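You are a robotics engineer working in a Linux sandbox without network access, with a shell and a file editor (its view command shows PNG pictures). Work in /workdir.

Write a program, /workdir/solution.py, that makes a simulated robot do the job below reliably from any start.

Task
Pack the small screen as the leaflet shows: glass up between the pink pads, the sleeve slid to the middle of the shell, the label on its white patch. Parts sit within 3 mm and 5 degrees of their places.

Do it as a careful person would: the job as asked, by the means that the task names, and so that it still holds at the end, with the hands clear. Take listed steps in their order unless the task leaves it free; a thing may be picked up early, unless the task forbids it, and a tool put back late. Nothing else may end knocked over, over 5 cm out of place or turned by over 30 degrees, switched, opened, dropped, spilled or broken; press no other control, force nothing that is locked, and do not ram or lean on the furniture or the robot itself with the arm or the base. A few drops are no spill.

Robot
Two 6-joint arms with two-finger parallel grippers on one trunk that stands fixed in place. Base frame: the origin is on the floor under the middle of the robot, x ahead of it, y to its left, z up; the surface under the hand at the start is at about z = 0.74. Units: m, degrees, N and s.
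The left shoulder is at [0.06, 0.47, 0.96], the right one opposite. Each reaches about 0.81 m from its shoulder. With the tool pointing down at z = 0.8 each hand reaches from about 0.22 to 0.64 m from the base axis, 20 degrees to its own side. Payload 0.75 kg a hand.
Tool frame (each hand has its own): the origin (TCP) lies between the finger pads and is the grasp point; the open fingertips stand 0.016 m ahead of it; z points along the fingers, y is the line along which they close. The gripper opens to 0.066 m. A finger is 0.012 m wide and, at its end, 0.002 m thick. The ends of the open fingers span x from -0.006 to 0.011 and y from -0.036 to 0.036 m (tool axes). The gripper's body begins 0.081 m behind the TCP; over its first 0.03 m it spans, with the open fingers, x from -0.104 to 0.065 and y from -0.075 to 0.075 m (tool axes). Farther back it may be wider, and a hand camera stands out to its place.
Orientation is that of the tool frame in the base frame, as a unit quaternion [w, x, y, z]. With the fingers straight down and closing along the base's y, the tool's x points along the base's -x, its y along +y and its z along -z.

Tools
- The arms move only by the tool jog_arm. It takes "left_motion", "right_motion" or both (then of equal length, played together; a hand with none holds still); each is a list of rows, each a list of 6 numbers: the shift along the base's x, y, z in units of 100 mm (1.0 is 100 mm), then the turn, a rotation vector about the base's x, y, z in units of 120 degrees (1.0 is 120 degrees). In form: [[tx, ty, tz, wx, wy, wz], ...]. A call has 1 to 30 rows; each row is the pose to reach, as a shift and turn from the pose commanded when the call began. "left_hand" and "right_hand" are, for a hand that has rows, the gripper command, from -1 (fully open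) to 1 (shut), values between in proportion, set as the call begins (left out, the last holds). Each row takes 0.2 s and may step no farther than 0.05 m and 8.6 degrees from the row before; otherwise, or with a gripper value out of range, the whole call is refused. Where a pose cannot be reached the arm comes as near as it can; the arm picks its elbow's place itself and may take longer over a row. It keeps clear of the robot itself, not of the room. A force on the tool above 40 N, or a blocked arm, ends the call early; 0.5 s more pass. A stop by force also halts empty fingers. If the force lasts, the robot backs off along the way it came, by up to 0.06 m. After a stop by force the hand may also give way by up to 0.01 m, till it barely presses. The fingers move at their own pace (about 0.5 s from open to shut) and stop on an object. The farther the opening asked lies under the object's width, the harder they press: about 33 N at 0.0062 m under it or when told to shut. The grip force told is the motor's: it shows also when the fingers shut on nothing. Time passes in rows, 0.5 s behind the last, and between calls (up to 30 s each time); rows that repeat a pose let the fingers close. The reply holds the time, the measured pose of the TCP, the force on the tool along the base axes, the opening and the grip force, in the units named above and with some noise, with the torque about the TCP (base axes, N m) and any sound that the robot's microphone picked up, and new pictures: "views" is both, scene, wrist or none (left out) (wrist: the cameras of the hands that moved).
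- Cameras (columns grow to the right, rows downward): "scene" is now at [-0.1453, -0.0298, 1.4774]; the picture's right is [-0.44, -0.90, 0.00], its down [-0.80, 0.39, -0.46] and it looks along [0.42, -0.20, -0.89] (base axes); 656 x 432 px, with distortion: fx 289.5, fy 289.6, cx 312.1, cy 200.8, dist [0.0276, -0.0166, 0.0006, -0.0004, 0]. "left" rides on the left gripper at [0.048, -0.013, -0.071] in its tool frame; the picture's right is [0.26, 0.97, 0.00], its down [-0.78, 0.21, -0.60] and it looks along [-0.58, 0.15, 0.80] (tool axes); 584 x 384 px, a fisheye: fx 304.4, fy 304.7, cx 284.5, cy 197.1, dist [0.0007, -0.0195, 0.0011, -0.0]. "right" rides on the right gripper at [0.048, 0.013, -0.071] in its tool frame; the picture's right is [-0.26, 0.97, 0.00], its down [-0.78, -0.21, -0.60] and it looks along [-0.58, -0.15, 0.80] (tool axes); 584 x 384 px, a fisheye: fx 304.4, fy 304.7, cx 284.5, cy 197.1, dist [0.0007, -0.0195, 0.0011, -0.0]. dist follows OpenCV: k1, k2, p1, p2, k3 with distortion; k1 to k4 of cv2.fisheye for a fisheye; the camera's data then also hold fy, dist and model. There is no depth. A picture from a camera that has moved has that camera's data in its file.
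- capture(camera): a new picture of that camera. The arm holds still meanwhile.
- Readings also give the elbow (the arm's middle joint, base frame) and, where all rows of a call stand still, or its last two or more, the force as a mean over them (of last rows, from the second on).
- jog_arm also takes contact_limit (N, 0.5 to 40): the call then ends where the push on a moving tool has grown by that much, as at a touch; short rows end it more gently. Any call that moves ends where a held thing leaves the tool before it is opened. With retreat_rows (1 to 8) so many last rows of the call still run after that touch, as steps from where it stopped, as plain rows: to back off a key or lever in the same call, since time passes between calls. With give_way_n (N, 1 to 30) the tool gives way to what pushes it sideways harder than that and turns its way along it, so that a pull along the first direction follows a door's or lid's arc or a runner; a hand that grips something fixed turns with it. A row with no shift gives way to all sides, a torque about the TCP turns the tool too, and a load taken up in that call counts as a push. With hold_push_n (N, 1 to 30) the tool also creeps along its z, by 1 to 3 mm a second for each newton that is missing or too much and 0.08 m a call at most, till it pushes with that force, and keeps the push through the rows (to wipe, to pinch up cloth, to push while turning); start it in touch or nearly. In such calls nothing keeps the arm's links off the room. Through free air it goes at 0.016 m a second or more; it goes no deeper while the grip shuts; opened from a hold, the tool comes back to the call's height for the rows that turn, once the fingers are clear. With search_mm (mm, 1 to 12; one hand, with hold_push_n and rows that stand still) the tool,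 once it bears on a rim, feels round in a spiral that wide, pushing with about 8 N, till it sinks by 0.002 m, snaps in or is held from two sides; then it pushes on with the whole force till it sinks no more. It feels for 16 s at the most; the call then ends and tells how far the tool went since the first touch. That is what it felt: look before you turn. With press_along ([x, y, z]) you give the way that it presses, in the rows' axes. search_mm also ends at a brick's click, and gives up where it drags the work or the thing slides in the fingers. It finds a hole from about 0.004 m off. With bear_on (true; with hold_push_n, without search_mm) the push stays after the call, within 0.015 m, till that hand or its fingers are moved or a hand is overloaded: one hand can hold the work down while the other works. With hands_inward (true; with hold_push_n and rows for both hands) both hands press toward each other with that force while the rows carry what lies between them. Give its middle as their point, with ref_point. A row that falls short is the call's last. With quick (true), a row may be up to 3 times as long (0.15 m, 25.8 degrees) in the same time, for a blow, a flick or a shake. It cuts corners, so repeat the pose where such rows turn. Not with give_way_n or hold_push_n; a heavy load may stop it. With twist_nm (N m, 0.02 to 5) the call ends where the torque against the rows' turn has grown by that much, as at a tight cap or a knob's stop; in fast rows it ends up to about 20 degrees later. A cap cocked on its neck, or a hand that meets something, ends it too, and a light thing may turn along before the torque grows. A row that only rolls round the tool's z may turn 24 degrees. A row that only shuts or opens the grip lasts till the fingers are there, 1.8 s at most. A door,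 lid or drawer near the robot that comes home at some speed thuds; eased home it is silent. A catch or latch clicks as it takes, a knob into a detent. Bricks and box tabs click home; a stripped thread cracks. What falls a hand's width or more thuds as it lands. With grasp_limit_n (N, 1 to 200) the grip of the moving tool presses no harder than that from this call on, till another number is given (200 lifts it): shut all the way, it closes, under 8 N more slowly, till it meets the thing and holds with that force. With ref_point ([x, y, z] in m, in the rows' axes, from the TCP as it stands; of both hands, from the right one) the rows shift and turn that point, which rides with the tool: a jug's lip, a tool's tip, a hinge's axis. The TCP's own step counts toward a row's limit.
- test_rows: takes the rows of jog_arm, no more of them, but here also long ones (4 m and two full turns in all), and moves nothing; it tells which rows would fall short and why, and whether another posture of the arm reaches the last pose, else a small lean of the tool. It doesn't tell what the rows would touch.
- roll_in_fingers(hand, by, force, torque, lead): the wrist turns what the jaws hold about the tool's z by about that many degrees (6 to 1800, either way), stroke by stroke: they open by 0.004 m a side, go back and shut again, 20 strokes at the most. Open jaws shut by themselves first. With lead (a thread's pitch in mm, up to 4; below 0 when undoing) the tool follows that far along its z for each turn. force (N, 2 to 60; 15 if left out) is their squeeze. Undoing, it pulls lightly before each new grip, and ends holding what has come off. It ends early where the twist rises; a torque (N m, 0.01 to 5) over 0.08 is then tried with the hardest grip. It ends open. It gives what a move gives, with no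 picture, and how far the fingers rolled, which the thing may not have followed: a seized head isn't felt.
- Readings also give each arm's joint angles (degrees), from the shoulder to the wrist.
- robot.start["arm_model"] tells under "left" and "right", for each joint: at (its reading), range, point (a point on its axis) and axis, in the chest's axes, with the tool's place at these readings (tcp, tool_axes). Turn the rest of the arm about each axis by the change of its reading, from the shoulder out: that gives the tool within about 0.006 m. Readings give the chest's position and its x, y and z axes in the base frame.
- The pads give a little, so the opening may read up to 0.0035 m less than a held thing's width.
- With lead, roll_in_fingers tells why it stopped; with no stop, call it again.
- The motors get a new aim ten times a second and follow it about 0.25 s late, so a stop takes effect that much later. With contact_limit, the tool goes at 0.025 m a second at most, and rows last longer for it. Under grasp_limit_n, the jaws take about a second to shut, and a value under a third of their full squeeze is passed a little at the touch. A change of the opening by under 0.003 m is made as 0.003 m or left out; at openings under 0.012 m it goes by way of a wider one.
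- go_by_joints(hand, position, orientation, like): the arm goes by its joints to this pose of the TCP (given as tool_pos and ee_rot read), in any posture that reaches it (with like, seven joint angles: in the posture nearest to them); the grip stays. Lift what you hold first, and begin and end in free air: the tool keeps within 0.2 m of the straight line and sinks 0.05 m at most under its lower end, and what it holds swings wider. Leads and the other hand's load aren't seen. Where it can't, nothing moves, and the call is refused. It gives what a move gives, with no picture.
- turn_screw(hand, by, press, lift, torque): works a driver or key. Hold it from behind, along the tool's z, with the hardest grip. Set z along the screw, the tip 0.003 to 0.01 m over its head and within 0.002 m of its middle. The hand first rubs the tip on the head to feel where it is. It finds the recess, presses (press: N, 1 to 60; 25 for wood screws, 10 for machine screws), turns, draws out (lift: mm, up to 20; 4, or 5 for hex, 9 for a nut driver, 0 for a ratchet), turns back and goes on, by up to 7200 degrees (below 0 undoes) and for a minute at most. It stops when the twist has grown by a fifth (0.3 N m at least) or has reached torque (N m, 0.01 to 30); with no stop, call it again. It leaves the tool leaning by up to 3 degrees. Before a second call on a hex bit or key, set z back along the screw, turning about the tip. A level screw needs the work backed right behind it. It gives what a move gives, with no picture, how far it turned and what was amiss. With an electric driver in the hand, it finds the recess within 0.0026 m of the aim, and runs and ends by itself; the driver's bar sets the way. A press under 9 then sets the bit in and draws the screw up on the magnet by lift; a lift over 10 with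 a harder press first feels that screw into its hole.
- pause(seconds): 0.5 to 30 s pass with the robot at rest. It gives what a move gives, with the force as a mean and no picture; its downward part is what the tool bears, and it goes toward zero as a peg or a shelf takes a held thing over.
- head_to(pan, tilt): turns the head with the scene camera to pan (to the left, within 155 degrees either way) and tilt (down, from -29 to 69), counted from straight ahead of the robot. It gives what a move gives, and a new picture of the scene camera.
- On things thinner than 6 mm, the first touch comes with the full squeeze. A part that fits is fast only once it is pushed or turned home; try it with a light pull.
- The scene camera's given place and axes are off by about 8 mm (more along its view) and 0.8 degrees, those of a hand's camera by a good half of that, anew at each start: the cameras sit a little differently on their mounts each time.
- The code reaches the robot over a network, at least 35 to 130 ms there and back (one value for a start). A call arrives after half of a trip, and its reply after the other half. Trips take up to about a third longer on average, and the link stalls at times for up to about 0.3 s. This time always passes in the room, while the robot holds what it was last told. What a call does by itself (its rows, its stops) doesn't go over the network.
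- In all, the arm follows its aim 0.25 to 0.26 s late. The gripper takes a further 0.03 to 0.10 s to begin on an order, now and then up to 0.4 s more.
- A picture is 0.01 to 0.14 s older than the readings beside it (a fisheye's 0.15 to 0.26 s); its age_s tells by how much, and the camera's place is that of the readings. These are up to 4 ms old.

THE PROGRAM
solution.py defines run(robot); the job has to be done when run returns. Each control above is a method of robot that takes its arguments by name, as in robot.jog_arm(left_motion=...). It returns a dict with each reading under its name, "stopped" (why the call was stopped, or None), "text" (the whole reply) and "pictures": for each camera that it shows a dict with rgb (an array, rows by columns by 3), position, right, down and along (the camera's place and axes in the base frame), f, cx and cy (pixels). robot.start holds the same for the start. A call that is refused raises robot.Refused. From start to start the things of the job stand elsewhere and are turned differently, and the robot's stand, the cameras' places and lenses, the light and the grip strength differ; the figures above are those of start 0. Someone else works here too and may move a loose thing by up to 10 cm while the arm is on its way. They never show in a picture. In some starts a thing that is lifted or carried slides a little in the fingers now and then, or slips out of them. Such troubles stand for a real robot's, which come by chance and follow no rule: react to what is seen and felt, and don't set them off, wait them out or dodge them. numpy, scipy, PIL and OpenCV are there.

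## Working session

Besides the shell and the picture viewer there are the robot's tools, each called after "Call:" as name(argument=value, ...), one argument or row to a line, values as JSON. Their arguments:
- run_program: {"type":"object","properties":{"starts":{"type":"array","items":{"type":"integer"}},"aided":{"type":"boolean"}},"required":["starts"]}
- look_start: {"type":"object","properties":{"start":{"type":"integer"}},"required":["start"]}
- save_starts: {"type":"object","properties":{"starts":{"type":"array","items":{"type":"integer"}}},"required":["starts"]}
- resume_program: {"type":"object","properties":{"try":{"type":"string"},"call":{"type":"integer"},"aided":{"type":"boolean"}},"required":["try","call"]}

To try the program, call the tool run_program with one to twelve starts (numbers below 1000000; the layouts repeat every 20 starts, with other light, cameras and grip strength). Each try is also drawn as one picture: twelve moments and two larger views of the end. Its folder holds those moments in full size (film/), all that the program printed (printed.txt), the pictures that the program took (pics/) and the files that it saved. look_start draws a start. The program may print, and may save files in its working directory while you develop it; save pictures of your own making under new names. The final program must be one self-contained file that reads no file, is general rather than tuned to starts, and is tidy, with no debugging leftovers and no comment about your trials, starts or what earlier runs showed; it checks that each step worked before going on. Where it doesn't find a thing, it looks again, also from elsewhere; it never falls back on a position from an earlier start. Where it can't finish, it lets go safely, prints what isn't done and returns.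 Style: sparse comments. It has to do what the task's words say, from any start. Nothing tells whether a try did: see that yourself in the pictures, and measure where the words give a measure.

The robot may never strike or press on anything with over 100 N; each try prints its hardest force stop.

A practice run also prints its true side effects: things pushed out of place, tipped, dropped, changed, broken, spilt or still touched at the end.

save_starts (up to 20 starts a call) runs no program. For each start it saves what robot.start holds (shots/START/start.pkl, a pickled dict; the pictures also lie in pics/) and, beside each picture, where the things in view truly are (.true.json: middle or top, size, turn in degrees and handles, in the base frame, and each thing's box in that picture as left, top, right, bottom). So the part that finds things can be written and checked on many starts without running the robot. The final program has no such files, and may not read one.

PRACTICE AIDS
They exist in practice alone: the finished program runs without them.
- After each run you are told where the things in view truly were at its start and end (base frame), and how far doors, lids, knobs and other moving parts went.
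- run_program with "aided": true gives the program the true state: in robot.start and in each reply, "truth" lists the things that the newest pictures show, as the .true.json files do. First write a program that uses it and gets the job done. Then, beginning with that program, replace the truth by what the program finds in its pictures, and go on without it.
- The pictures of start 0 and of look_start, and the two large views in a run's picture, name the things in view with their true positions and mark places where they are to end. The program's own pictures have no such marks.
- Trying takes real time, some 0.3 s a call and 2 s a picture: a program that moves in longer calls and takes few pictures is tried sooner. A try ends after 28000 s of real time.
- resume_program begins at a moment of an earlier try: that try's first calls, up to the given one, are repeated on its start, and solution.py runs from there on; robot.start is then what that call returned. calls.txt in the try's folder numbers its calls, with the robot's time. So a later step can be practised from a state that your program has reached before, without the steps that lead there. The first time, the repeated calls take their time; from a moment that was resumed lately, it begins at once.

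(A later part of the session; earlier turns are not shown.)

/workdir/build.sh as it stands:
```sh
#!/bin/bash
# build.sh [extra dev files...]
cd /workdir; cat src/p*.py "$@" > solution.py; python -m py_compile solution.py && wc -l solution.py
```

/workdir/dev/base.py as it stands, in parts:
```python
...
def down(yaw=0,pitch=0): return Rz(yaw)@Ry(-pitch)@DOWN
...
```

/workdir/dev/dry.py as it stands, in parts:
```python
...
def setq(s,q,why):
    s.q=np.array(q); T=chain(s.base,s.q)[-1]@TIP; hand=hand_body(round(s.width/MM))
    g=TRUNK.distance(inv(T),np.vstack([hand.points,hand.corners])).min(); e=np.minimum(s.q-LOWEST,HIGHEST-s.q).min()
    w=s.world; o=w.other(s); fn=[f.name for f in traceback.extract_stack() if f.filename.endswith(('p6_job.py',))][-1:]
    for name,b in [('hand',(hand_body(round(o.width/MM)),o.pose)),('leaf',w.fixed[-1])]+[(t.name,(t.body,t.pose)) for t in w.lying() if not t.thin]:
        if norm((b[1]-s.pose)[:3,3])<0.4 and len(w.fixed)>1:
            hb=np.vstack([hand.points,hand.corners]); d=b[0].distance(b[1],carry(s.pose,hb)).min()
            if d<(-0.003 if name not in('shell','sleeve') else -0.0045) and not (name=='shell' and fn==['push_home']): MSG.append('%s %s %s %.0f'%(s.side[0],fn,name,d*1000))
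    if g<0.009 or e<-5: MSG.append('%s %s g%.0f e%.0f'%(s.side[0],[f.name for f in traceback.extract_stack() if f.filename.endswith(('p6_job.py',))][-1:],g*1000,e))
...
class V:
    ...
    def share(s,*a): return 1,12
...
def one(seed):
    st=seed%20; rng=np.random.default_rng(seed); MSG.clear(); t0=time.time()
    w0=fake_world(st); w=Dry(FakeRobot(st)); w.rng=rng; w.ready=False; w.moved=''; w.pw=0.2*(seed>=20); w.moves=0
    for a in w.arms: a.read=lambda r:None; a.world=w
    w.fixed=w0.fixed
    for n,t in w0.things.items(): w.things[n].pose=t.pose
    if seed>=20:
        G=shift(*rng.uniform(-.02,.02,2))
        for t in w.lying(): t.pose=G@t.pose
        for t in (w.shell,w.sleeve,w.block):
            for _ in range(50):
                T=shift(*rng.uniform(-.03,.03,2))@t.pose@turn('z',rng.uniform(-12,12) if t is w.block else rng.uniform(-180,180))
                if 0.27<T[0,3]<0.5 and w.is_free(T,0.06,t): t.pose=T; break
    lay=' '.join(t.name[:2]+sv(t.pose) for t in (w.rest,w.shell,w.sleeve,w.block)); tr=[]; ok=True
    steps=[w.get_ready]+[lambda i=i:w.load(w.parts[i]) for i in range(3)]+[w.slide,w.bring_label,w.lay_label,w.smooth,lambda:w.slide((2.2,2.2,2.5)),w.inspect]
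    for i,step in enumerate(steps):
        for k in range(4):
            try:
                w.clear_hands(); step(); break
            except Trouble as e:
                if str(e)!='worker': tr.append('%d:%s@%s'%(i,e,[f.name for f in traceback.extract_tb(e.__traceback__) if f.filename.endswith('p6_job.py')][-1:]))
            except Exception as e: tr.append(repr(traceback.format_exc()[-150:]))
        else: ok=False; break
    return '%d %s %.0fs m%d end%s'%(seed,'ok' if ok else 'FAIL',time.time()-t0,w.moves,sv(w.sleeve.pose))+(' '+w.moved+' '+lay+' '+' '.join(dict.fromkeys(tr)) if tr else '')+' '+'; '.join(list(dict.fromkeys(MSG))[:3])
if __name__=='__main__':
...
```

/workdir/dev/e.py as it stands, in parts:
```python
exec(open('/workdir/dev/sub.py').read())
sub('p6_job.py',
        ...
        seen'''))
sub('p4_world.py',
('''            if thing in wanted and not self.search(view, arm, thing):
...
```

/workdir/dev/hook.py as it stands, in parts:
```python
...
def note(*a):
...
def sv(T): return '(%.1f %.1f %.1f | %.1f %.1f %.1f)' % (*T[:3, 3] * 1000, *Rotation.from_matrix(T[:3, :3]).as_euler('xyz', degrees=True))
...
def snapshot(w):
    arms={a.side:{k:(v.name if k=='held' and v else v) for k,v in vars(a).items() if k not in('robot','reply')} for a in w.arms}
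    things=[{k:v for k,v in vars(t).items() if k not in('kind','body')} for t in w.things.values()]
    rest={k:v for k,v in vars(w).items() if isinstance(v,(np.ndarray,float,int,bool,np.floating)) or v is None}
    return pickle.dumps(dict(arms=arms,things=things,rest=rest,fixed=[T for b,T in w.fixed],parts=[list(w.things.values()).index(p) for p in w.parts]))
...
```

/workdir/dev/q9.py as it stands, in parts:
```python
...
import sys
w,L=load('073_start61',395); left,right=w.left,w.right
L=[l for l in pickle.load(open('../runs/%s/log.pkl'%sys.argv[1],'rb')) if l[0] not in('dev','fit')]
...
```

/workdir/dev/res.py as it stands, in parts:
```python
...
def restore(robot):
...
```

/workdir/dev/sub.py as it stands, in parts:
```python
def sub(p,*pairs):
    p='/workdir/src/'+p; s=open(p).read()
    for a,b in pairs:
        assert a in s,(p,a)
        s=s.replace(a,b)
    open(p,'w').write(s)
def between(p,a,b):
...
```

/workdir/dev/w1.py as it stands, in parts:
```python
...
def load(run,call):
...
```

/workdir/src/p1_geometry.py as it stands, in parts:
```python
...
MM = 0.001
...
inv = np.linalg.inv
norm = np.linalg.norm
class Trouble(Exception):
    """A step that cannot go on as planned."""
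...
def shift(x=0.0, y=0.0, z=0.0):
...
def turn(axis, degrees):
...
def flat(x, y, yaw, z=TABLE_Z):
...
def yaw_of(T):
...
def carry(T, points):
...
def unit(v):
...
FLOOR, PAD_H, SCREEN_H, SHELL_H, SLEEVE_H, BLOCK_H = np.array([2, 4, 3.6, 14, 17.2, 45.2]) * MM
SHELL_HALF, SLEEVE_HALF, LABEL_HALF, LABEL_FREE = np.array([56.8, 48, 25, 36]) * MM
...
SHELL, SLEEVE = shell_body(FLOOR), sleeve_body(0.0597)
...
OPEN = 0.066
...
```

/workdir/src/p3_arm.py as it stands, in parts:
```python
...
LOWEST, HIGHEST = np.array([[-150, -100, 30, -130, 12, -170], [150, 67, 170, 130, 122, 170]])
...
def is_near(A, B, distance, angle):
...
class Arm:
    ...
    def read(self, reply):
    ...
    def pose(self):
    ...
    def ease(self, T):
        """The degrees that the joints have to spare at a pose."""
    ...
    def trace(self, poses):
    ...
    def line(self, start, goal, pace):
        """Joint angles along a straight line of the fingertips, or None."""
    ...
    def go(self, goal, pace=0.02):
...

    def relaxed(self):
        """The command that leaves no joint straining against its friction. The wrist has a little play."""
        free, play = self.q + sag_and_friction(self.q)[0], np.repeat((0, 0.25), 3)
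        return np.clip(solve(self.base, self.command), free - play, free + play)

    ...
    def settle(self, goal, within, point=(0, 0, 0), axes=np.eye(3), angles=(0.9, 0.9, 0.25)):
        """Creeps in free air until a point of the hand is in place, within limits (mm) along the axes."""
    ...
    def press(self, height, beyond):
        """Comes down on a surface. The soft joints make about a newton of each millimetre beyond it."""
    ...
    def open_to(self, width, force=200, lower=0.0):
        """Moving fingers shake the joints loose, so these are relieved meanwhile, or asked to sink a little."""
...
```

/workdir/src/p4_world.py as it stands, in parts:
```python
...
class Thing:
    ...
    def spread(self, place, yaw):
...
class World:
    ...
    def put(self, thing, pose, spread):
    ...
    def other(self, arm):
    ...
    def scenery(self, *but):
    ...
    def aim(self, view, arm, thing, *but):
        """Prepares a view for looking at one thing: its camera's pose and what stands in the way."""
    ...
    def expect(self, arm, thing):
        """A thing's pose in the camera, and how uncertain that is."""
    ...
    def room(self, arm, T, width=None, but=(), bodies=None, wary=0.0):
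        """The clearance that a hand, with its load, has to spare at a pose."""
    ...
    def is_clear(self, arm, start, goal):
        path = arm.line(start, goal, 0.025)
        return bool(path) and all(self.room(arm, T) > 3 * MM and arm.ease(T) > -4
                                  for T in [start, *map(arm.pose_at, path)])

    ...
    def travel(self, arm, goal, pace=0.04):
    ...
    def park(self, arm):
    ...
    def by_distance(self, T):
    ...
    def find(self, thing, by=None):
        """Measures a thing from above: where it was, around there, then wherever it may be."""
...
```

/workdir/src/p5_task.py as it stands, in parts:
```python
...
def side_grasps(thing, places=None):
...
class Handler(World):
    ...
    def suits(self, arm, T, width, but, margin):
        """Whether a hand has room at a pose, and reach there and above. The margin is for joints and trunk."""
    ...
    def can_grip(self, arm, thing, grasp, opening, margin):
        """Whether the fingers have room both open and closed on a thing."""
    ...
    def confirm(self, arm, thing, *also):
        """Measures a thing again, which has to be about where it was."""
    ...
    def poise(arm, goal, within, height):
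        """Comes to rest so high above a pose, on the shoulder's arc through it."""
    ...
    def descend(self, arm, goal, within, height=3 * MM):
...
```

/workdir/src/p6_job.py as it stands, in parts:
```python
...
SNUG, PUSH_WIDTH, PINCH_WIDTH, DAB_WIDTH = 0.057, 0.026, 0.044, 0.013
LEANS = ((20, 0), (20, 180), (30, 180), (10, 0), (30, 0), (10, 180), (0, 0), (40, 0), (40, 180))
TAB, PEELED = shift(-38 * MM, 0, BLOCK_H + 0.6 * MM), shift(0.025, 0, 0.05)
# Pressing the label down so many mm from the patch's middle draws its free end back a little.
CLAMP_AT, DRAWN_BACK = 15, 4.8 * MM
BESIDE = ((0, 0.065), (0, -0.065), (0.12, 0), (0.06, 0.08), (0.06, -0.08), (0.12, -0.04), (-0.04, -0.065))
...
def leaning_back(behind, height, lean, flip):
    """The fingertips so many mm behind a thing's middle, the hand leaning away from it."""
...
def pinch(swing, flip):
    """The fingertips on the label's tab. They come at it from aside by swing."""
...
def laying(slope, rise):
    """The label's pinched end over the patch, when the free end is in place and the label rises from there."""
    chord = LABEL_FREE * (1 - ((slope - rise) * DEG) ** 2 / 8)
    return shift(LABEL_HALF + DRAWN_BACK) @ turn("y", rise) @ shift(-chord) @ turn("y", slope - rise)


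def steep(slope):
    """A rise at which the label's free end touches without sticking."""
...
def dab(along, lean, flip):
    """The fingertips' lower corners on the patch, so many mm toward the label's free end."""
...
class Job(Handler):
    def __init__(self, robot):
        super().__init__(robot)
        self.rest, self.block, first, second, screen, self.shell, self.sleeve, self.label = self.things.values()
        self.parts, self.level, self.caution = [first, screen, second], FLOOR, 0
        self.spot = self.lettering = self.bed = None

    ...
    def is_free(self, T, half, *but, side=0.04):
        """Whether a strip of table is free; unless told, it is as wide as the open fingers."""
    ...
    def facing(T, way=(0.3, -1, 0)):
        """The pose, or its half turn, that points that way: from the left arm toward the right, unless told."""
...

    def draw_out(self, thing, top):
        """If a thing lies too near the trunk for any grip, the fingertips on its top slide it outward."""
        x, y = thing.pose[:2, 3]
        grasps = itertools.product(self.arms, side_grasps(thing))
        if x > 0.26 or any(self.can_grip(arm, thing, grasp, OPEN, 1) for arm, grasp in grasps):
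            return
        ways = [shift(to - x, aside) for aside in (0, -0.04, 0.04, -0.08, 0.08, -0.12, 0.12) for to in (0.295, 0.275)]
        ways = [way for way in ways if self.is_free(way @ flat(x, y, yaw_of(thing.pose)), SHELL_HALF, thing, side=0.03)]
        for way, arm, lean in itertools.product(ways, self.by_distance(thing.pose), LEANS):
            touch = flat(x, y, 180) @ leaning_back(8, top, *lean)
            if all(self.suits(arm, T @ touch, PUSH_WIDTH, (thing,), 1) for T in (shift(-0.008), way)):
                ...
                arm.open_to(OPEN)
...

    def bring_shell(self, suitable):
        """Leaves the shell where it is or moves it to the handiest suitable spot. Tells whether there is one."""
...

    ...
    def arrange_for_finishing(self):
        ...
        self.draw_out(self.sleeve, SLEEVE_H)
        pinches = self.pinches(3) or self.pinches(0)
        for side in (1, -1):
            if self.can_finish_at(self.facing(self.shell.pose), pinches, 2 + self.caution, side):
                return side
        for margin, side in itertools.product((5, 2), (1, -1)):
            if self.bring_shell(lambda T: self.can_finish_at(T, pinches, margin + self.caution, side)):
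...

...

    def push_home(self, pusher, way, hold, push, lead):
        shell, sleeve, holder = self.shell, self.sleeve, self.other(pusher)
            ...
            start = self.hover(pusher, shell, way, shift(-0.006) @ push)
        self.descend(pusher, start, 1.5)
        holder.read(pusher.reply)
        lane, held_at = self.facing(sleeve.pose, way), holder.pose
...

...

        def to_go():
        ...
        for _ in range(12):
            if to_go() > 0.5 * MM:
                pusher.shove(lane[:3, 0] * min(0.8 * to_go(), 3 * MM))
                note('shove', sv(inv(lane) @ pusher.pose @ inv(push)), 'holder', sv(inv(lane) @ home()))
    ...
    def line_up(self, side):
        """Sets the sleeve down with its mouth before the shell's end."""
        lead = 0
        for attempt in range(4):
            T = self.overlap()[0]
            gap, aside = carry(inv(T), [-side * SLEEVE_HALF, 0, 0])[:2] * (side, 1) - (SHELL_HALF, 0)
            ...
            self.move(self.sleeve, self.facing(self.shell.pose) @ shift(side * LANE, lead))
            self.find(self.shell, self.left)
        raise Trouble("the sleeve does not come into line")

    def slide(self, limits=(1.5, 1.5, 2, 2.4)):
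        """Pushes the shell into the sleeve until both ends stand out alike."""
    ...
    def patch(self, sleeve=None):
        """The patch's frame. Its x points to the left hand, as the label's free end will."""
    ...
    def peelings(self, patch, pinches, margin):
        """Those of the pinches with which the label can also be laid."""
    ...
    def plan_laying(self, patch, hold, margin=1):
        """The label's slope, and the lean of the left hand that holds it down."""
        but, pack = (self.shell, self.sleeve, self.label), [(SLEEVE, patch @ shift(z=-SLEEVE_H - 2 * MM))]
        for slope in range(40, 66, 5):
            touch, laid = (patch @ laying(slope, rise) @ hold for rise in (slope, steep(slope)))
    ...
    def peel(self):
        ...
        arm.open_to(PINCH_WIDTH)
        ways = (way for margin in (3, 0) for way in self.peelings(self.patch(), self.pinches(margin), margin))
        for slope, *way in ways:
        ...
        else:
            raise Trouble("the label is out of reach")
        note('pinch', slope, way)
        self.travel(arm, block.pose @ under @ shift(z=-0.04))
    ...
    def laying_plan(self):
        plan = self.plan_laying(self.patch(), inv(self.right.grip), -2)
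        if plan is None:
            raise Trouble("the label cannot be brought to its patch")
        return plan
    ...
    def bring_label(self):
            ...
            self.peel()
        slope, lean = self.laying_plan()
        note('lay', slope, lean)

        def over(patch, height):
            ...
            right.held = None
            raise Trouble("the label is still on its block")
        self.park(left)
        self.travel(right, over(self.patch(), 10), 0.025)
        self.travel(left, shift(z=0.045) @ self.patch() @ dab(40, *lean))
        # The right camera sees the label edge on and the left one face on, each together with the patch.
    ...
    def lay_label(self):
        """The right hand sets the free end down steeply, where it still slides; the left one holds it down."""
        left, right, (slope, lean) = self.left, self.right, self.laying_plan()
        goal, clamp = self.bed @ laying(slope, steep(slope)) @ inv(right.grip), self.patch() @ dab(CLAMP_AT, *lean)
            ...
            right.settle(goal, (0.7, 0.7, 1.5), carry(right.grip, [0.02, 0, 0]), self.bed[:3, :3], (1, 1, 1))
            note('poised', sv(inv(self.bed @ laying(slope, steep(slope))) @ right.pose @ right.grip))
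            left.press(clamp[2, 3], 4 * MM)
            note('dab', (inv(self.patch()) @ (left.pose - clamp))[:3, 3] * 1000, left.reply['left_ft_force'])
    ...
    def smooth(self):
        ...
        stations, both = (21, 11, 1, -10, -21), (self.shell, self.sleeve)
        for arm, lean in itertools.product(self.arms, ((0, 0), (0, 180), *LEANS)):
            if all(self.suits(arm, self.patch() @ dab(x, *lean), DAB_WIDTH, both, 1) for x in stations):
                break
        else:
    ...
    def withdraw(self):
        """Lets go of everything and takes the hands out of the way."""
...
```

```bash
cd /workdir; cp -r src dev/src_073; cat > /tmp/e1.py <<'E'
exec(open('/workdir/dev/sub.py').read())
import re
# lifting
sub('p3_arm.py',('''    def relaxed(self):''','''    def lift(self, height):
        """Goes straight up. An arm at full stretch also draws back a little."""
        back = unit((self.base - self.pose)[:3, 3]) * 0.005 * (self.q[2] < LOWEST[2])
        self.go(shift(*back) @ shift(z=height) @ self.pose, 0.008)

    def relaxed(self):'''))
for f in ('p5_task.py','p6_job.py'):
    s=open('/workdir/src/'+f).read()
    s,n=re.subn(r'arm\.go\(shift\(z=([0-9.]+)\) @ arm\.pose, 0\.008\)',r'arm.lift(\1)',s); print(f,n)
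    open('/workdir/src/'+f,'w').write(s)
sub('p4_world.py',('''        path = arm.line(start, goal, 0.025)
        return bool(path) and all(self.room(arm, T) > 3 * MM and arm.ease(T) > -4
''','''        path, least = arm.line(start, goal, 0.025), min(-4, arm.ease(arm.pose) - 3)
        return bool(path) and all(self.room(arm, T) > 3 * MM and arm.ease(T) > least
'''))
sub('p6_job.py',
('CLAMP_AT, DRAWN_BACK = 15, 4.8 * MM','CLAMP_AT, DRAWN_BACK = 16, 5.8'),
('''# Pressing the label down so many mm from the patch's middle draws its free end back a little.
''','''# Pressing the label down so many mm from the patch's middle draws its free end back by so many; more if it is steep.
'''),
('''    return shift(LABEL_HALF + DRAWN_BACK) @ turn("y", rise) @ shift(-chord) @ turn("y", slope - rise)
''','''    free_end = shift(LABEL_HALF + (DRAWN_BACK + 0.08 * (slope - 40)) * MM)
    return free_end @ turn("y", rise) @ shift(-chord) @ turn("y", slope - rise)
'''),
(between('p6_job.py','    def draw_out(','    def bring_shell('),'''    def drag(self, top, ways, thing, *inside):
        """Slides a thing along the first way that suits, by the fingertips on its top."""
        here, things = flat(*thing.pose[:2, 3], yaw_of(thing.pose)), (thing, *inside)
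        arms = [arm for arm in self.by_distance(here) if not arm.held]
        ways = (way for way in ways if self.is_free(way @ here, SHELL_HALF, *things, side=0.03))
        for way, arm, lean in ((way, arm, lean) for way in ways for arm in arms for lean in LEANS):
            touch = flat(*here[:2, 3], 180) @ leaning_back(8, top, *lean)
            if all(self.suits(arm, T @ touch, PUSH_WIDTH, things, 1) for T in (shift(-0.008), way)):
                note('drag', arm.side, lean, sv(way), sv(thing.pose))
                self.park(self.other(arm))
                self.travel(arm, shift(z=0.05) @ touch)
                self.confirm(arm, thing)
                arm.open_to(PUSH_WIDTH)
                self.poise(arm, touch, 3, 8 * MM)
                arm.press(touch[2, 3], 3 * MM)
                arm.trace([shift(*share * way[:2, 3], -4 * MM) @ touch for share in np.linspace(0, 1, 20)])
                note('dragged', sv(arm.pose), arm.reply[arm.side + '_ft_force'])
                arm.lift(0.03)
                arm.open_to(OPEN)
                for each in things:
                    self.put(each, way @ each.pose, each.spread(20, 10))
                self.find(thing)
                return

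    def draw_out(self, thing, top):
        """Slides a thing outward if it lies too near the trunk for any grip."""
        x, grasps = thing.pose[0, 3], itertools.product(self.arms, side_grasps(thing))
        if x < 0.26 and not any(self.can_grip(arm, thing, grasp, OPEN, 1) for arm, grasp in grasps):
            sides = (0, -0.04, 0.04, -0.08, 0.08, -0.12, 0.12)
            self.drag(top, (shift(to - x, aside) for aside in sides for to in (0.295, 0.275)), thing)

    def drag_pack(self, suitable):
        """Slides the sleeve, with the shell in it, to the nearest place where its patch lies suitably."""
        ways = sorted(itertools.product(np.arange(-0.08, 0.13, 0.02), np.arange(-0.14, 0.15, 0.02)), key=norm)
        ways = (shift(*way) for way in ways if norm(way) > 0.01 and suitable(shift(*way) @ self.patch()))
        inside = inv(self.sleeve.pose) @ self.shell.pose
        self.drag(SLEEVE_H, ways, self.sleeve, self.shell)
        self.put(self.shell, self.sleeve.pose @ inside, self.shell.spread(3, 2))

'''),
('itertools.product((5, 2), (1, -1))','itertools.product((5, 2, 1), (1, -1))'),
('''        self.descend(pusher, start, 1.5)
''','''        if self.patch_is_gone(pusher):
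            raise Trouble("the sleeve is not under the holding hand")
        self.descend(pusher, start, 1.5)
'''),
('''    def push_home(''','''    def patch_is_gone(self, arm):
        """Whether a hand's last picture shows something else where the white patch is expected."""
        self.aim(self.last_view, arm, self.sleeve)
        points = np.mgrid[-24:25:4, -14:15:4, 17:18].reshape(3, -1).T * MM
        white, count = self.last_view.share("bright", carry(self.expect(arm, self.sleeve)[0], points))
        return count > 10 and white < 0.4

    def push_home('''),
('''            if to_go() > 0.5 * MM:
''','''            if to_go() > 0.5 * MM and is_near(held_at, holder.pose, 4 * MM, 3):
'''),
('''        lead = 0
        for attempt in range(4):
''','''        lead, planned = 0, self.facing(self.shell.pose)
        for attempt in range(4):
'''),
('''            self.find(self.shell, self.left)
        raise Trouble("the sleeve does not come into line")''','''            self.find(self.shell, self.left)
            if not is_near(planned, self.facing(self.shell.pose), 8 * MM, 4):
                raise Trouble("the shell has moved")
        raise Trouble("the sleeve does not come into line")'''),
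('''        """The label's slope, and the lean of the left hand that holds it down."""''',
 '''        """The label's slope, and the lean of the left hand that holds it down. Steep slopes are a last resort."""'''),
('for slope in range(40, 66, 5):','for slope in range(40, 66 if margin < 2 else 46, 5):'),
('for margin in (3, 0) for way in self.peelings','for margin in (4, 2, 0) for way in self.peelings'),
('''        else:
            raise Trouble("the label is out of reach")''','''        else:
            pinches = self.pinches(3) or self.pinches(0)
            self.drag_pack(lambda patch: any(self.peelings(patch, pinches, 5)))
            raise Trouble("the label is out of reach")'''),
('''        plan = self.plan_laying(self.patch(), inv(self.right.grip), -2)
        if plan is None:
''','''        hold = inv(self.right.grip)
        plan = self.plan_laying(self.patch(), hold, -2)
        if plan is None:
            self.drag_pack(lambda patch: self.plan_laying(patch, hold, 4))
'''),
('''        slope, lean = self.laying_plan()
        note('lay', slope, lean)
''','''        slope, lean = self.laying_plan()
'''),
('''            raise Trouble("the label is still on its block")
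''','''            raise Trouble("the label is still on its block")
        slope, lean = self.slope, self.lean = self.laying_plan()
        note('lay', slope, lean)
'''),
('self.spot = self.lettering = self.bed = None','self.spot = self.lettering = self.bed = self.slope = self.lean = None'),
(between('p6_job.py','        left, right, (slope, lean) = self.left','            left.press(clamp[2, 3], 4'),
'''        left, right, lean = self.left, self.right, self.lean
        laid, clamp = self.bed @ laying(self.slope, steep(self.slope)), self.patch() @ dab(CLAMP_AT, *lean)

        def steady(*within):
            right.read(left.reply)
            right.settle(laid @ inv(right.grip), within, carry(right.grip, [0.02, 0, 0]), laid[:3, :3], (1, 1, 1))
            note('poised', sv(inv(laid) @ right.pose @ right.grip))

        left.open_to(DAB_WIDTH)
        if right.held:
            right.go(shift(z=0.001) @ laid @ inv(right.grip), 0.005)
            left.read(right.reply)
            steady(0.6, 0.7, 1.5)
        self.poise(left, clamp, 1, 8 * MM)
        if right.held:
            steady(1, 1.1, 2.5)
'''),
("sv(inv(self.bed @ laying(slope, steep(slope))) @ right.pose @ right.grip))","sv(inv(laid) @ right.pose @ right.grip))"),
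('''        for arm, lean in itertools.product(self.arms, ((0, 0), (0, 180), *LEANS)):
            if all(self.suits(arm, self.patch() @ dab(x, *lean), DAB_WIDTH, both, 1) for x in stations):
''','''        for margin, arm, lean in itertools.product((10, 1), self.arms, ((0, 0), (0, 180), *LEANS)):
            if all(self.suits(arm, self.patch() @ dab(x, *lean), DAB_WIDTH, both, margin) for x in stations):
'''),
)
E
python /tmp/e1.py; cat dev/sub.py; ./build.sh dev/hook.py; awk '/def lay_label/,/def smooth/' src/p6_job.py
```

```text
p5_task.py 3
p6_job.py 5
def sub(p,*pairs):
    p='/workdir/src/'+p; s=open(p).read()
    for a,b in pairs:
        assert a in s,(p,a)
        s=s.replace(a,b)
    open(p,'w').write(s)
def between(p,a,b):
    s=open('/workdir/src/'+p).read(); i=s.index(a); return s[i:s.index(b,i)]
2041 solution.py
    def lay_label(self):
        """The right hand sets the free end down steeply, where it still slides; the left one holds it down."""
        left, right, lean = self.left, self.right, self.lean
        laid, clamp = self.bed @ laying(self.slope, steep(self.slope)), self.patch() @ dab(CLAMP_AT, *lean)

        def steady(*within):
            right.read(left.reply)
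            right.settle(laid @ inv(right.grip), within, carry(right.grip, [0.02, 0, 0]), laid[:3, :3], (1, 1, 1))
            note('poised', sv(inv(laid) @ right.pose @ right.grip))

        left.open_to(DAB_WIDTH)
        if right.held:
            right.go(shift(z=0.001) @ laid @ inv(right.grip), 0.005)
            left.read(right.reply)
            steady(0.6, 0.7, 1.5)
        self.poise(left, clamp, 1, 8 * MM)
        if right.held:
            steady(1, 1.1, 2.5)
            left.press(clamp[2, 3], 4 * MM)
            note('dab', (inv(self.patch()) @ (left.pose - clamp))[:3, 3] * 1000, left.reply['left_ft_force'])
            right.read(left.reply)
            note('tacked', sv(inv(laid) @ right.pose @ right.grip))
            right.open_to(DAB_WIDTH)
            right.held = None
        left.press(clamp[2, 3], 3 * MM)
        note('dab', (inv(self.patch()) @ (left.pose - clamp))[:3, 3] * 1000, left.reply['left_ft_force'])
        right.go(shift(*carry(self.bed, [-0.035, 0, 0.008]) - self.bed[:3, 3]) @ right.pose, 0.003)
        left.go(shift(z=0.045) @ self.patch() @ dab(40, *lean), 0.01)
        left.open_to(OPEN)
        self.loosen(self.sleeve, 3)
        self.confirm(left, self.sleeve)
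        if not self.label_shows(left, 8 * MM, 10):
            raise Trouble("the label has not stayed on its patch")

    def smooth(self):
```

```bash
cd /workdir; cat > /tmp/e1.py <<'E'
exec(open('/workdir/dev/sub.py').read())
sub('p6_job.py',('''            right.read(left.reply)
            right.settle(laid''','''            right.settle(laid'''),
('''            left.read(right.reply)
            steady(0.6''','''            steady(0.6'''),
('''            steady(1, 1.1, 2.5)''','''            right.read(left.reply)
            steady(1, 1.1, 2.5)'''))
E
python /tmp/e1.py; sed -i "s/isinstance(v,(np.ndarray,float,int,bool,np.floating)) or v is None/isinstance(v,(np.ndarray,float,int,bool,np.floating)) or v is None or k=='lean'/" dev/hook.py; cd dev; cat y12.py; cat > y14.py <<'E'
def run(robot):
    job=restore(robot)
    for step in (job.bring_label,job.lay_label,job.smooth,lambda: job.slide((2.2, 2.2, 2.5)),job.inspect):
        job.attempt(step,3)
    job.withdraw()
E
python res.py 073_start79 711 y14.py
```

```text
def run(robot):
    job = restore(robot)
    job.left.trunk_gap = 0.011
    try:
        for step in (job.slide, job.bring_label, job.lay_label, job.smooth, lambda: job.slide((2.2, 2.2, 2.5)), job.inspect):
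            job.attempt(step, 4)
    finally: job.withdraw()
2059 solution.py
```

Call:
resume_program(
  try="073_start79",
  call=711,
)

```text
start 79: the program ran to its end; ended at 1463 s after 222 calls; force stops 0; side effects: none; picture: runs/076_start79/film.png
truly, at the start (base frame, m): moulded screen shell middle [0.398, -0.197, 0.747], turned -68.0 degrees; foam pad middle [0.394, 0.013, 0.756], turned 2.0 degrees; small phone screen middle [0.39, 0.108, 0.756], turned 2.0 degrees; foam pad middle [0.387, 0.203, 0.756], turned 2.0 degrees; card sleeve middle [0.352, -0.386, 0.749], turned 76.0 degrees; sleeve label middle [0.45, -0.479, 0.785], turned 1.0 degrees; ribbed pad rest middle [0.39, 0.108, 0.747], turned -88.0 degrees; label block middle [0.477, -0.478, 0.762], turned -89.0 degrees; sleeve leaflet middle [0.669, -0.079, 0.873], turned -80.0 degrees
truly, at the end (base frame, m): moulded screen shell middle [0.287, -0.074, 0.748], turned 105.0 degrees; small phone screen middle [0.287, -0.074, 0.749], turned -75.0 degrees; foam pad middle [0.288, -0.074, 0.752], turned 105.0 degrees; card sleeve middle [0.288, -0.074, 0.749], turned 105.0 degrees; sleeve label middle [0.29, -0.075, 0.757], turned 105.0 degrees; label block middle [0.477, -0.478, 0.762], turned -89.0 degrees; ribbed pad rest middle [0.39, 0.108, 0.747], turned -88.0 degrees
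Trying again, since the label is out of reach.
label (-1.5 -1.5 0.0 | -0.0 0.0 0.0)
label (-1.5 -1.7 0.0 | 0.0 0.0 1.0)
```

```bash
cd /workdir/runs/076_start79; grep -n "drag\|TROUBLE\|pinch\|lay \|label q\|poised\|dab\|tacked\|offset\|smooth\|read \|settle r\|sight" notes.txt | cut -c1-170
```

```text
11:[722] drag right (20, 0) (40.0 -60.0 0.0 | 0.0 0.0 0.0) (249.8 -22.2 739.9 | 0.0 0.0 106.1)
16:[729]     settle r 0 off (1.8 -0.9 -1.1 | 0.4 0.2 -0.0)
18:[735] dragged (294.6 -75.5 758.9 | -178.9 19.9 1.0) [1.6, 5.7, 1.5]
23:[742] TROUBLE the label is out of reach
34:[753] pinch 35 [-20, 90]
39:[763]     settle r 0 off (0.2 -1.5 -0.2 | 0.2 0.3 0.3)
42:[770]     settle r 0 off (-0.2 -0.3 1.0 | 0.2 0.4 0.2)
48:[788] label q 1.00 n 156 (-0.9 -0.9 0.0 | -0.3 -0.2 -0.8)
49:[788] lay 40 (35, 0)
52:[795] sight right q 0.97 n 74 (-0.2 -0.0 0.1 | -0.1 -0.0 -0.0)
55:[797] sight left q 0.97 n 115 (-0.1 0.0 -0.1 | 0.2 -0.0 0.0)
56:[797] read 0.91 (-0.0 -0.0 0.0 | -0.0 0.0 0.0)
60:[803]     settle r 4 off (0.2 -0.8 0.3 | 0.5 0.2 0.0)
61:[803] poised (0.2 0.3 -0.9 | -0.2 0.5 0.2)
63:[818]     settle r 3 off (-0.9 0.9 -0.6 | 0.6 -0.0 0.0)
64:[818] poised (-0.2 -1.0 0.9 | -0.2 0.5 -0.0)
66:[821] dab [-1.71 -2.12  2.16] [-1.2, 3.3, 6.3]
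67:[821] tacked (-0.3 0.4 1.0 | -0.4 0.7 0.1)
70:[823] dab [-3.53 -2.13  1.46] [-0.7, 2.3, 6.6]
74:[828] sight left q 0.95 n 155 (-0.1 -0.0 -0.1 | 0.1 -0.1 0.0)
75:[828] read 0.95 (-1.5 -1.5 -0.0 | -0.0 0.0 0.0)
88:[845] smooth [-2.31 -0.22  0.48] [-1.9, 3.7, 3.3]
91:[852] smooth [-3.48 -0.54  0.59] [-2.3, 5.8, 4.7]
94:[858] smooth [-2.31 -0.75  0.76] [-1.3, 3.1, 3.0]
97:[867] smooth [-4.15  0.27  0.76] [-1.8, 4.9, 3.6]
100:[875] smooth [-6.7  -0.88  0.44] [-2.2, 4.6, 1.4]
110:[886] offset (-2.5 -0.1 1.0 | 0.0 -0.0 0.1)
117:[892]     settle r 0 off (-1.1 -1.6 0.0 | 0.6 0.2 0.1)
140:[923] offset (-0.3 0.1 0.9 | -0.0 -0.0 -0.4)
148:[928] sight left q 0.89 n 156 (-0.0 0.0 -0.1 | 0.1 0.1 -0.0)
149:[928] read 0.95 (-1.5 -1.9 -0.0 | 0.0 0.0 1.0)
```

```bash
cd /workdir; ./build.sh dev/hook.py; cd dev; sed -i "s/return '%d %s %.0fs m%d end%s'%(seed,'ok' if ok else 'FAIL',time.time()-t0,w.moves,sv(w.sleeve.pose))/return '%d %s %.0fs m%d s%s end%s'%(seed,'ok' if ok else 'FAIL',time.time()-t0,w.moves,w.slope,sv(w.sleeve.pose))/" dry.py; OMP_NUM_THREADS=1 timeout 570 python dry.py 0 70 | cut -c1-220
```

```text
2040 solution.py
0 ok 7s m3 s40 end(354 -113 -63) 
1 ok 8s m2 s45 end(263 -163 -90) 
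2 ok 7s m3 s40 end(350 -113 -65) 
3 ok 6s m3 s40 end(353 -111 -64) 
4 ok 8s m3 s40 end(380 -87 -60) 
5 ok 7s m2 s40 end(353 -109 -63) 
6 ok 7s m2 s45 end(329 -184 -75) 
7 ok 8s m2 s40 end(294 -66 -84) 
8 ok 10s m3 s40 end(382 -49 -58) 
9 ok 9s m2 s40 end(337 -100 -71) 
10 ok 7s m2 s40 end(375 -128 -62) 
11 ok 17s m4 s40 end(297 -118 -68) 
12 ok 6s m2 s40 end(355 -133 -64) 
13 ok 7s m3 s40 end(353 -129 -63) 
14 ok 7s m2 s45 end(431 -83 -74) 
15 ok 7s m3 s40 end(326 -181 -77) 
16 ok 8s m2 s40 end(265 -163 -88) 
17 ok 7s m3 s40 end(351 -114 -65) 
18 ok 7s m2 s40 end(353 -110 -64) 
19 ok 7s m2 s40 end(264 -163 -89) 
20 ok 7s m3 s40 end(350 -112 -63) 
21 ok 7s m2 s40 end(333 -179 -75) 
22 ok 9s m4 s40 end(350 -114 -65) 
23 ok 7s m2 s40 end(354 -113 -63) 
24 ok 8s m4 s40 end(339 -58 -71) 
25 ok 8s m4 s40 end(352 -113 -63) 
26 ok 6s m2 s45 end(307 -183 -87) 
27 ok 8s m3 s40 end(354 -110 -63) 
28 ok 7s m4 s40 end(388 -4 -55) 
29 ok 9s m3 s40 end(334 -100 -73) 
30 ok 6s m2 s40 end(376 -130 -63) 
31 ok 15s m3 s40 end(303 -139 -69) 
32 ok 7s m3 s40 end(353 -131 -64) 
33 ok 7s m3 s40 end(352 -133 -64) 
34 ok 19s m4 s40 end(296 -43 -67) 
35 ok 8s m3 s40 end(328 -179 -76) 
36 ok 16s m4 s40 end(381 -67 -59) 
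37 ok 8s m3 s40 end(351 -112 -66) 
38 ok 9s m4 s40 end(353 -111 -64) 
39 ok 9s m4 s40 end(267 -160 -89) r ['drag'] sleeve -5
40 ok 6s m4 s40 end(354 -113 -62) 
41 ok 11s m4 s45 end(335 -159 -74) 
42 ok 7s m4 s40 end(355 -112 -64) 
43 ok 6s m3 s40 end(354 -116 -64) 
44 ok 7s m4 s40 end(353 -110 -61) 
45 ok 8s m2 s40 end(351 -111 -65) 
46 ok 9s m5 s40 end(285 -183 -89)  re(365 153 -14) sh(351 -108 -60) sl(455 -272 101) bl(331 -402 0) 4:the sleeve does not come into line@['line_up'] 
47 ok 6s m2 s45 end(341 -81 -71) 
48 ok 8s m4 s40 end(380 -71 -59) 
49 ok 8s m2 s45 end(341 -101 -71) 
50 ok 7s m5 s40 end(372 -135 -65) 
51 ok 15s m4 s40 end(299 -118 -69) 
52 ok 7s m4 s40 end(350 -134 -64) 
53 ok 7s m3 s40 end(349 -133 -64) 
54 ok 7s m3 s45 end(435 -85 -64) 
55 ok 7s m3 s40 end(334 -160 -74) 
56 ok 8s m2 s40 end(261 -164 -89) 
57 ok 7s m2 s40 end(353 -110 -64) 
58 ok 7s m3 s40 end(352 -112 -64) 
59 ok 8s m4 s40 end(289 -124 -87) 
60 ok 7s m4 s40 end(356 -111 -63) 
61 ok 8s m4 s45 end(266 -160 -88) 
62 ok 7s m3 s40 end(354 -111 -63) 
63 ok 5s m3 s40 end(380 -92 -60) 
64 ok 6s m2 s40 end(378 -66 -60) 
65 ok 7s m3 s40 end(354 -109 -63) 
66 ok 7s m3 s40 end(333 -159 -74) 
67 ok 8s m3 s40 end(290 -106 -85) 
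68 ok 7s m3 s40 end(387 -8 -56) 
69 ok 8s m3 s40 end(336 -101 -73) 
```

```bash
cd /workdir/dev; cat > q11.py <<'E'
from w1 import *
w,L=load('073_start61',395); left,right=w.left,w.right; patch=w.patch()
but, pack = (w.shell, w.sleeve, w.label), [(SLEEVE, patch @ shift(z=-SLEEVE_H - 2 * MM))]
print(sv(inv(right.grip)), right.trunk_gap, left.trunk_gap)
for name,hold in [('real',inv(right.grip))]+[((s,f),pinch(s,f)) for s,f in {p[1:] for p in w.pinches(0)}]:
  out=[]
  for slope in range(40,60,5):
    touch, laid = (patch @ laying(slope, rise) @ hold for rise in (slope, steep(slope)))
    poses=(touch, laid, shift(*-0.03 * patch[:3, 0]) @ laid)
    out.append('%d: pack %.0f ease %.0f room %.0f'%(slope,w.room(right,laid,DAB_WIDTH,but,pack)*1000,min(min(right.ease(T),right.ease(shift(z=0.03)@T)) for T in poses),min(w.room(right,T,DAB_WIDTH,but,w.scenery(*but)) for T in poses)*1000))
  print(name,' | '.join(out),[w.plan_laying(patch,hold,m) for m in (5,2,0,-2)])
E
OMP_NUM_THREADS=1 python q11.py
```

```text
(-4.2 -0.1 0.0 | -90.1 0.0 -89.8) 0.011 0.011
real 40: pack -17 ease 16 room -17 | 45: pack -7 ease 21 room -7 | 50: pack 2 ease 16 room 2 | 55: pack 10 ease 9 room 10 [None, None, (50, (35, 180)), (50, (35, 180))]
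(-50, 90) 40: pack -3 ease 20 room -3 | 45: pack 1 ease 21 room 1 | 50: pack 3 ease 21 room 3 | 55: pack 4 ease 22 room 4 [(45, (35, 0)), (45, (35, 0)), (45, (35, 0)), (45, (35, 0))]
(-50, -90) 40: pack 1 ease 15 room 1 | 45: pack 9 ease 9 room 9 | 50: pack 14 ease 3 room 17 | 55: pack 17 ease -4 room 20 [(40, (35, 0)), (40, (35, 0)), (40, (35, 0)), (40, (35, 0))]
(0, -90) 40: pack -20 ease 15 room -20 | 45: pack -11 ease 19 room -11 | 50: pack -2 ease 16 room -2 | 55: pack 6 ease 11 room 6 [None, None, (55, (35, 180)), (55, (35, 180))]
(0, 90) 40: pack 14 ease 17 room 22 | 45: pack 15 ease 21 room 22 | 50: pack 16 ease 16 room 22 | 55: pack 18 ease 12 room 23 [(40, (35, 0)), (40, (35, 0)), (40, (35, 0)), (40, (35, 0))]
(50, 90) 40: pack -42 ease -11 room -42 | 45: pack -37 ease -7 room -37 | 50: pack -37 ease -3 room -37 | 55: pack -37 ease 3 room -37 [None, None, None, None]
(50, -90) 40: pack -51 ease -8 room -51 | 45: pack -51 ease -5 room -51 | 50: pack -50 ease -1 room -51 | 55: pack -49 ease 4 room -51 [None, None, None, None]
(-20, 90) 40: pack 14 ease 35 room 20 | 45: pack 15 ease 37 room 31 | 50: pack 16 ease 37 room 33 | 55: pack 18 ease 35 room 34 [(40, (35, 0)), (40, (35, 0)), (40, (35, 0)), (40, (35, 0))]
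(35, -90) 40: pack -51 ease -37 room -51 | 45: pack -49 ease -33 room -50 | 50: pack -51 ease -27 room -51 | 55: pack -51 ease -19 room -51 [None, None, None, None]
(35, 90) 40: pack -27 ease -40 room -27 | 45: pack -27 ease -35 room -28 | 50: pack -28 ease -29 room -28 | 55: pack -28 ease -21 room -28 [None, None, None, None]
(-35, 90) 40: pack 10 ease 28 room 10 | 45: pack 15 ease 30 room 19 | 50: pack 16 ease 31 room 29 | 55: pack 18 ease 32 room 34 [(40, (35, 0)), (40, (35, 0)), (40, (35, 0)), (40, (35, 0))]
(-35, -90) 40: pack 12 ease 21 room 13 | 45: pack 14 ease 13 room 22 | 50: pack 16 ease 6 room 32 | 55: pack 18 ease -2 room 34 [(40, (35, 0)), (40, (35, 0)), (40, (35, 0)), (40, (35, 0))]
(20, 90) 40: pack -10 ease -32 room -10 | 45: pack -10 ease -35 room -10 | 50: pack -10 ease -39 room -11 | 55: pack -11 ease -46 room -11 [None, None, None, None]
(20, -90) 40: pack -47 ease -35 room -47 | 45: pack -41 ease -39 room -41 | 50: pack -35 ease -43 room -35 | 55: pack -29 ease -49 room -29 [None, None, None, None]
(-20, -90) 40: pack 14 ease 30 room 14 | 45: pack 14 ease 20 room 14 | 50: pack 16 ease 11 room 22 | 55: pack 18 ease 1 room 31 [(40, (35, 0)), (40, (35, 0)), (40, (35, 0)), (40, (35, 0))]
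```

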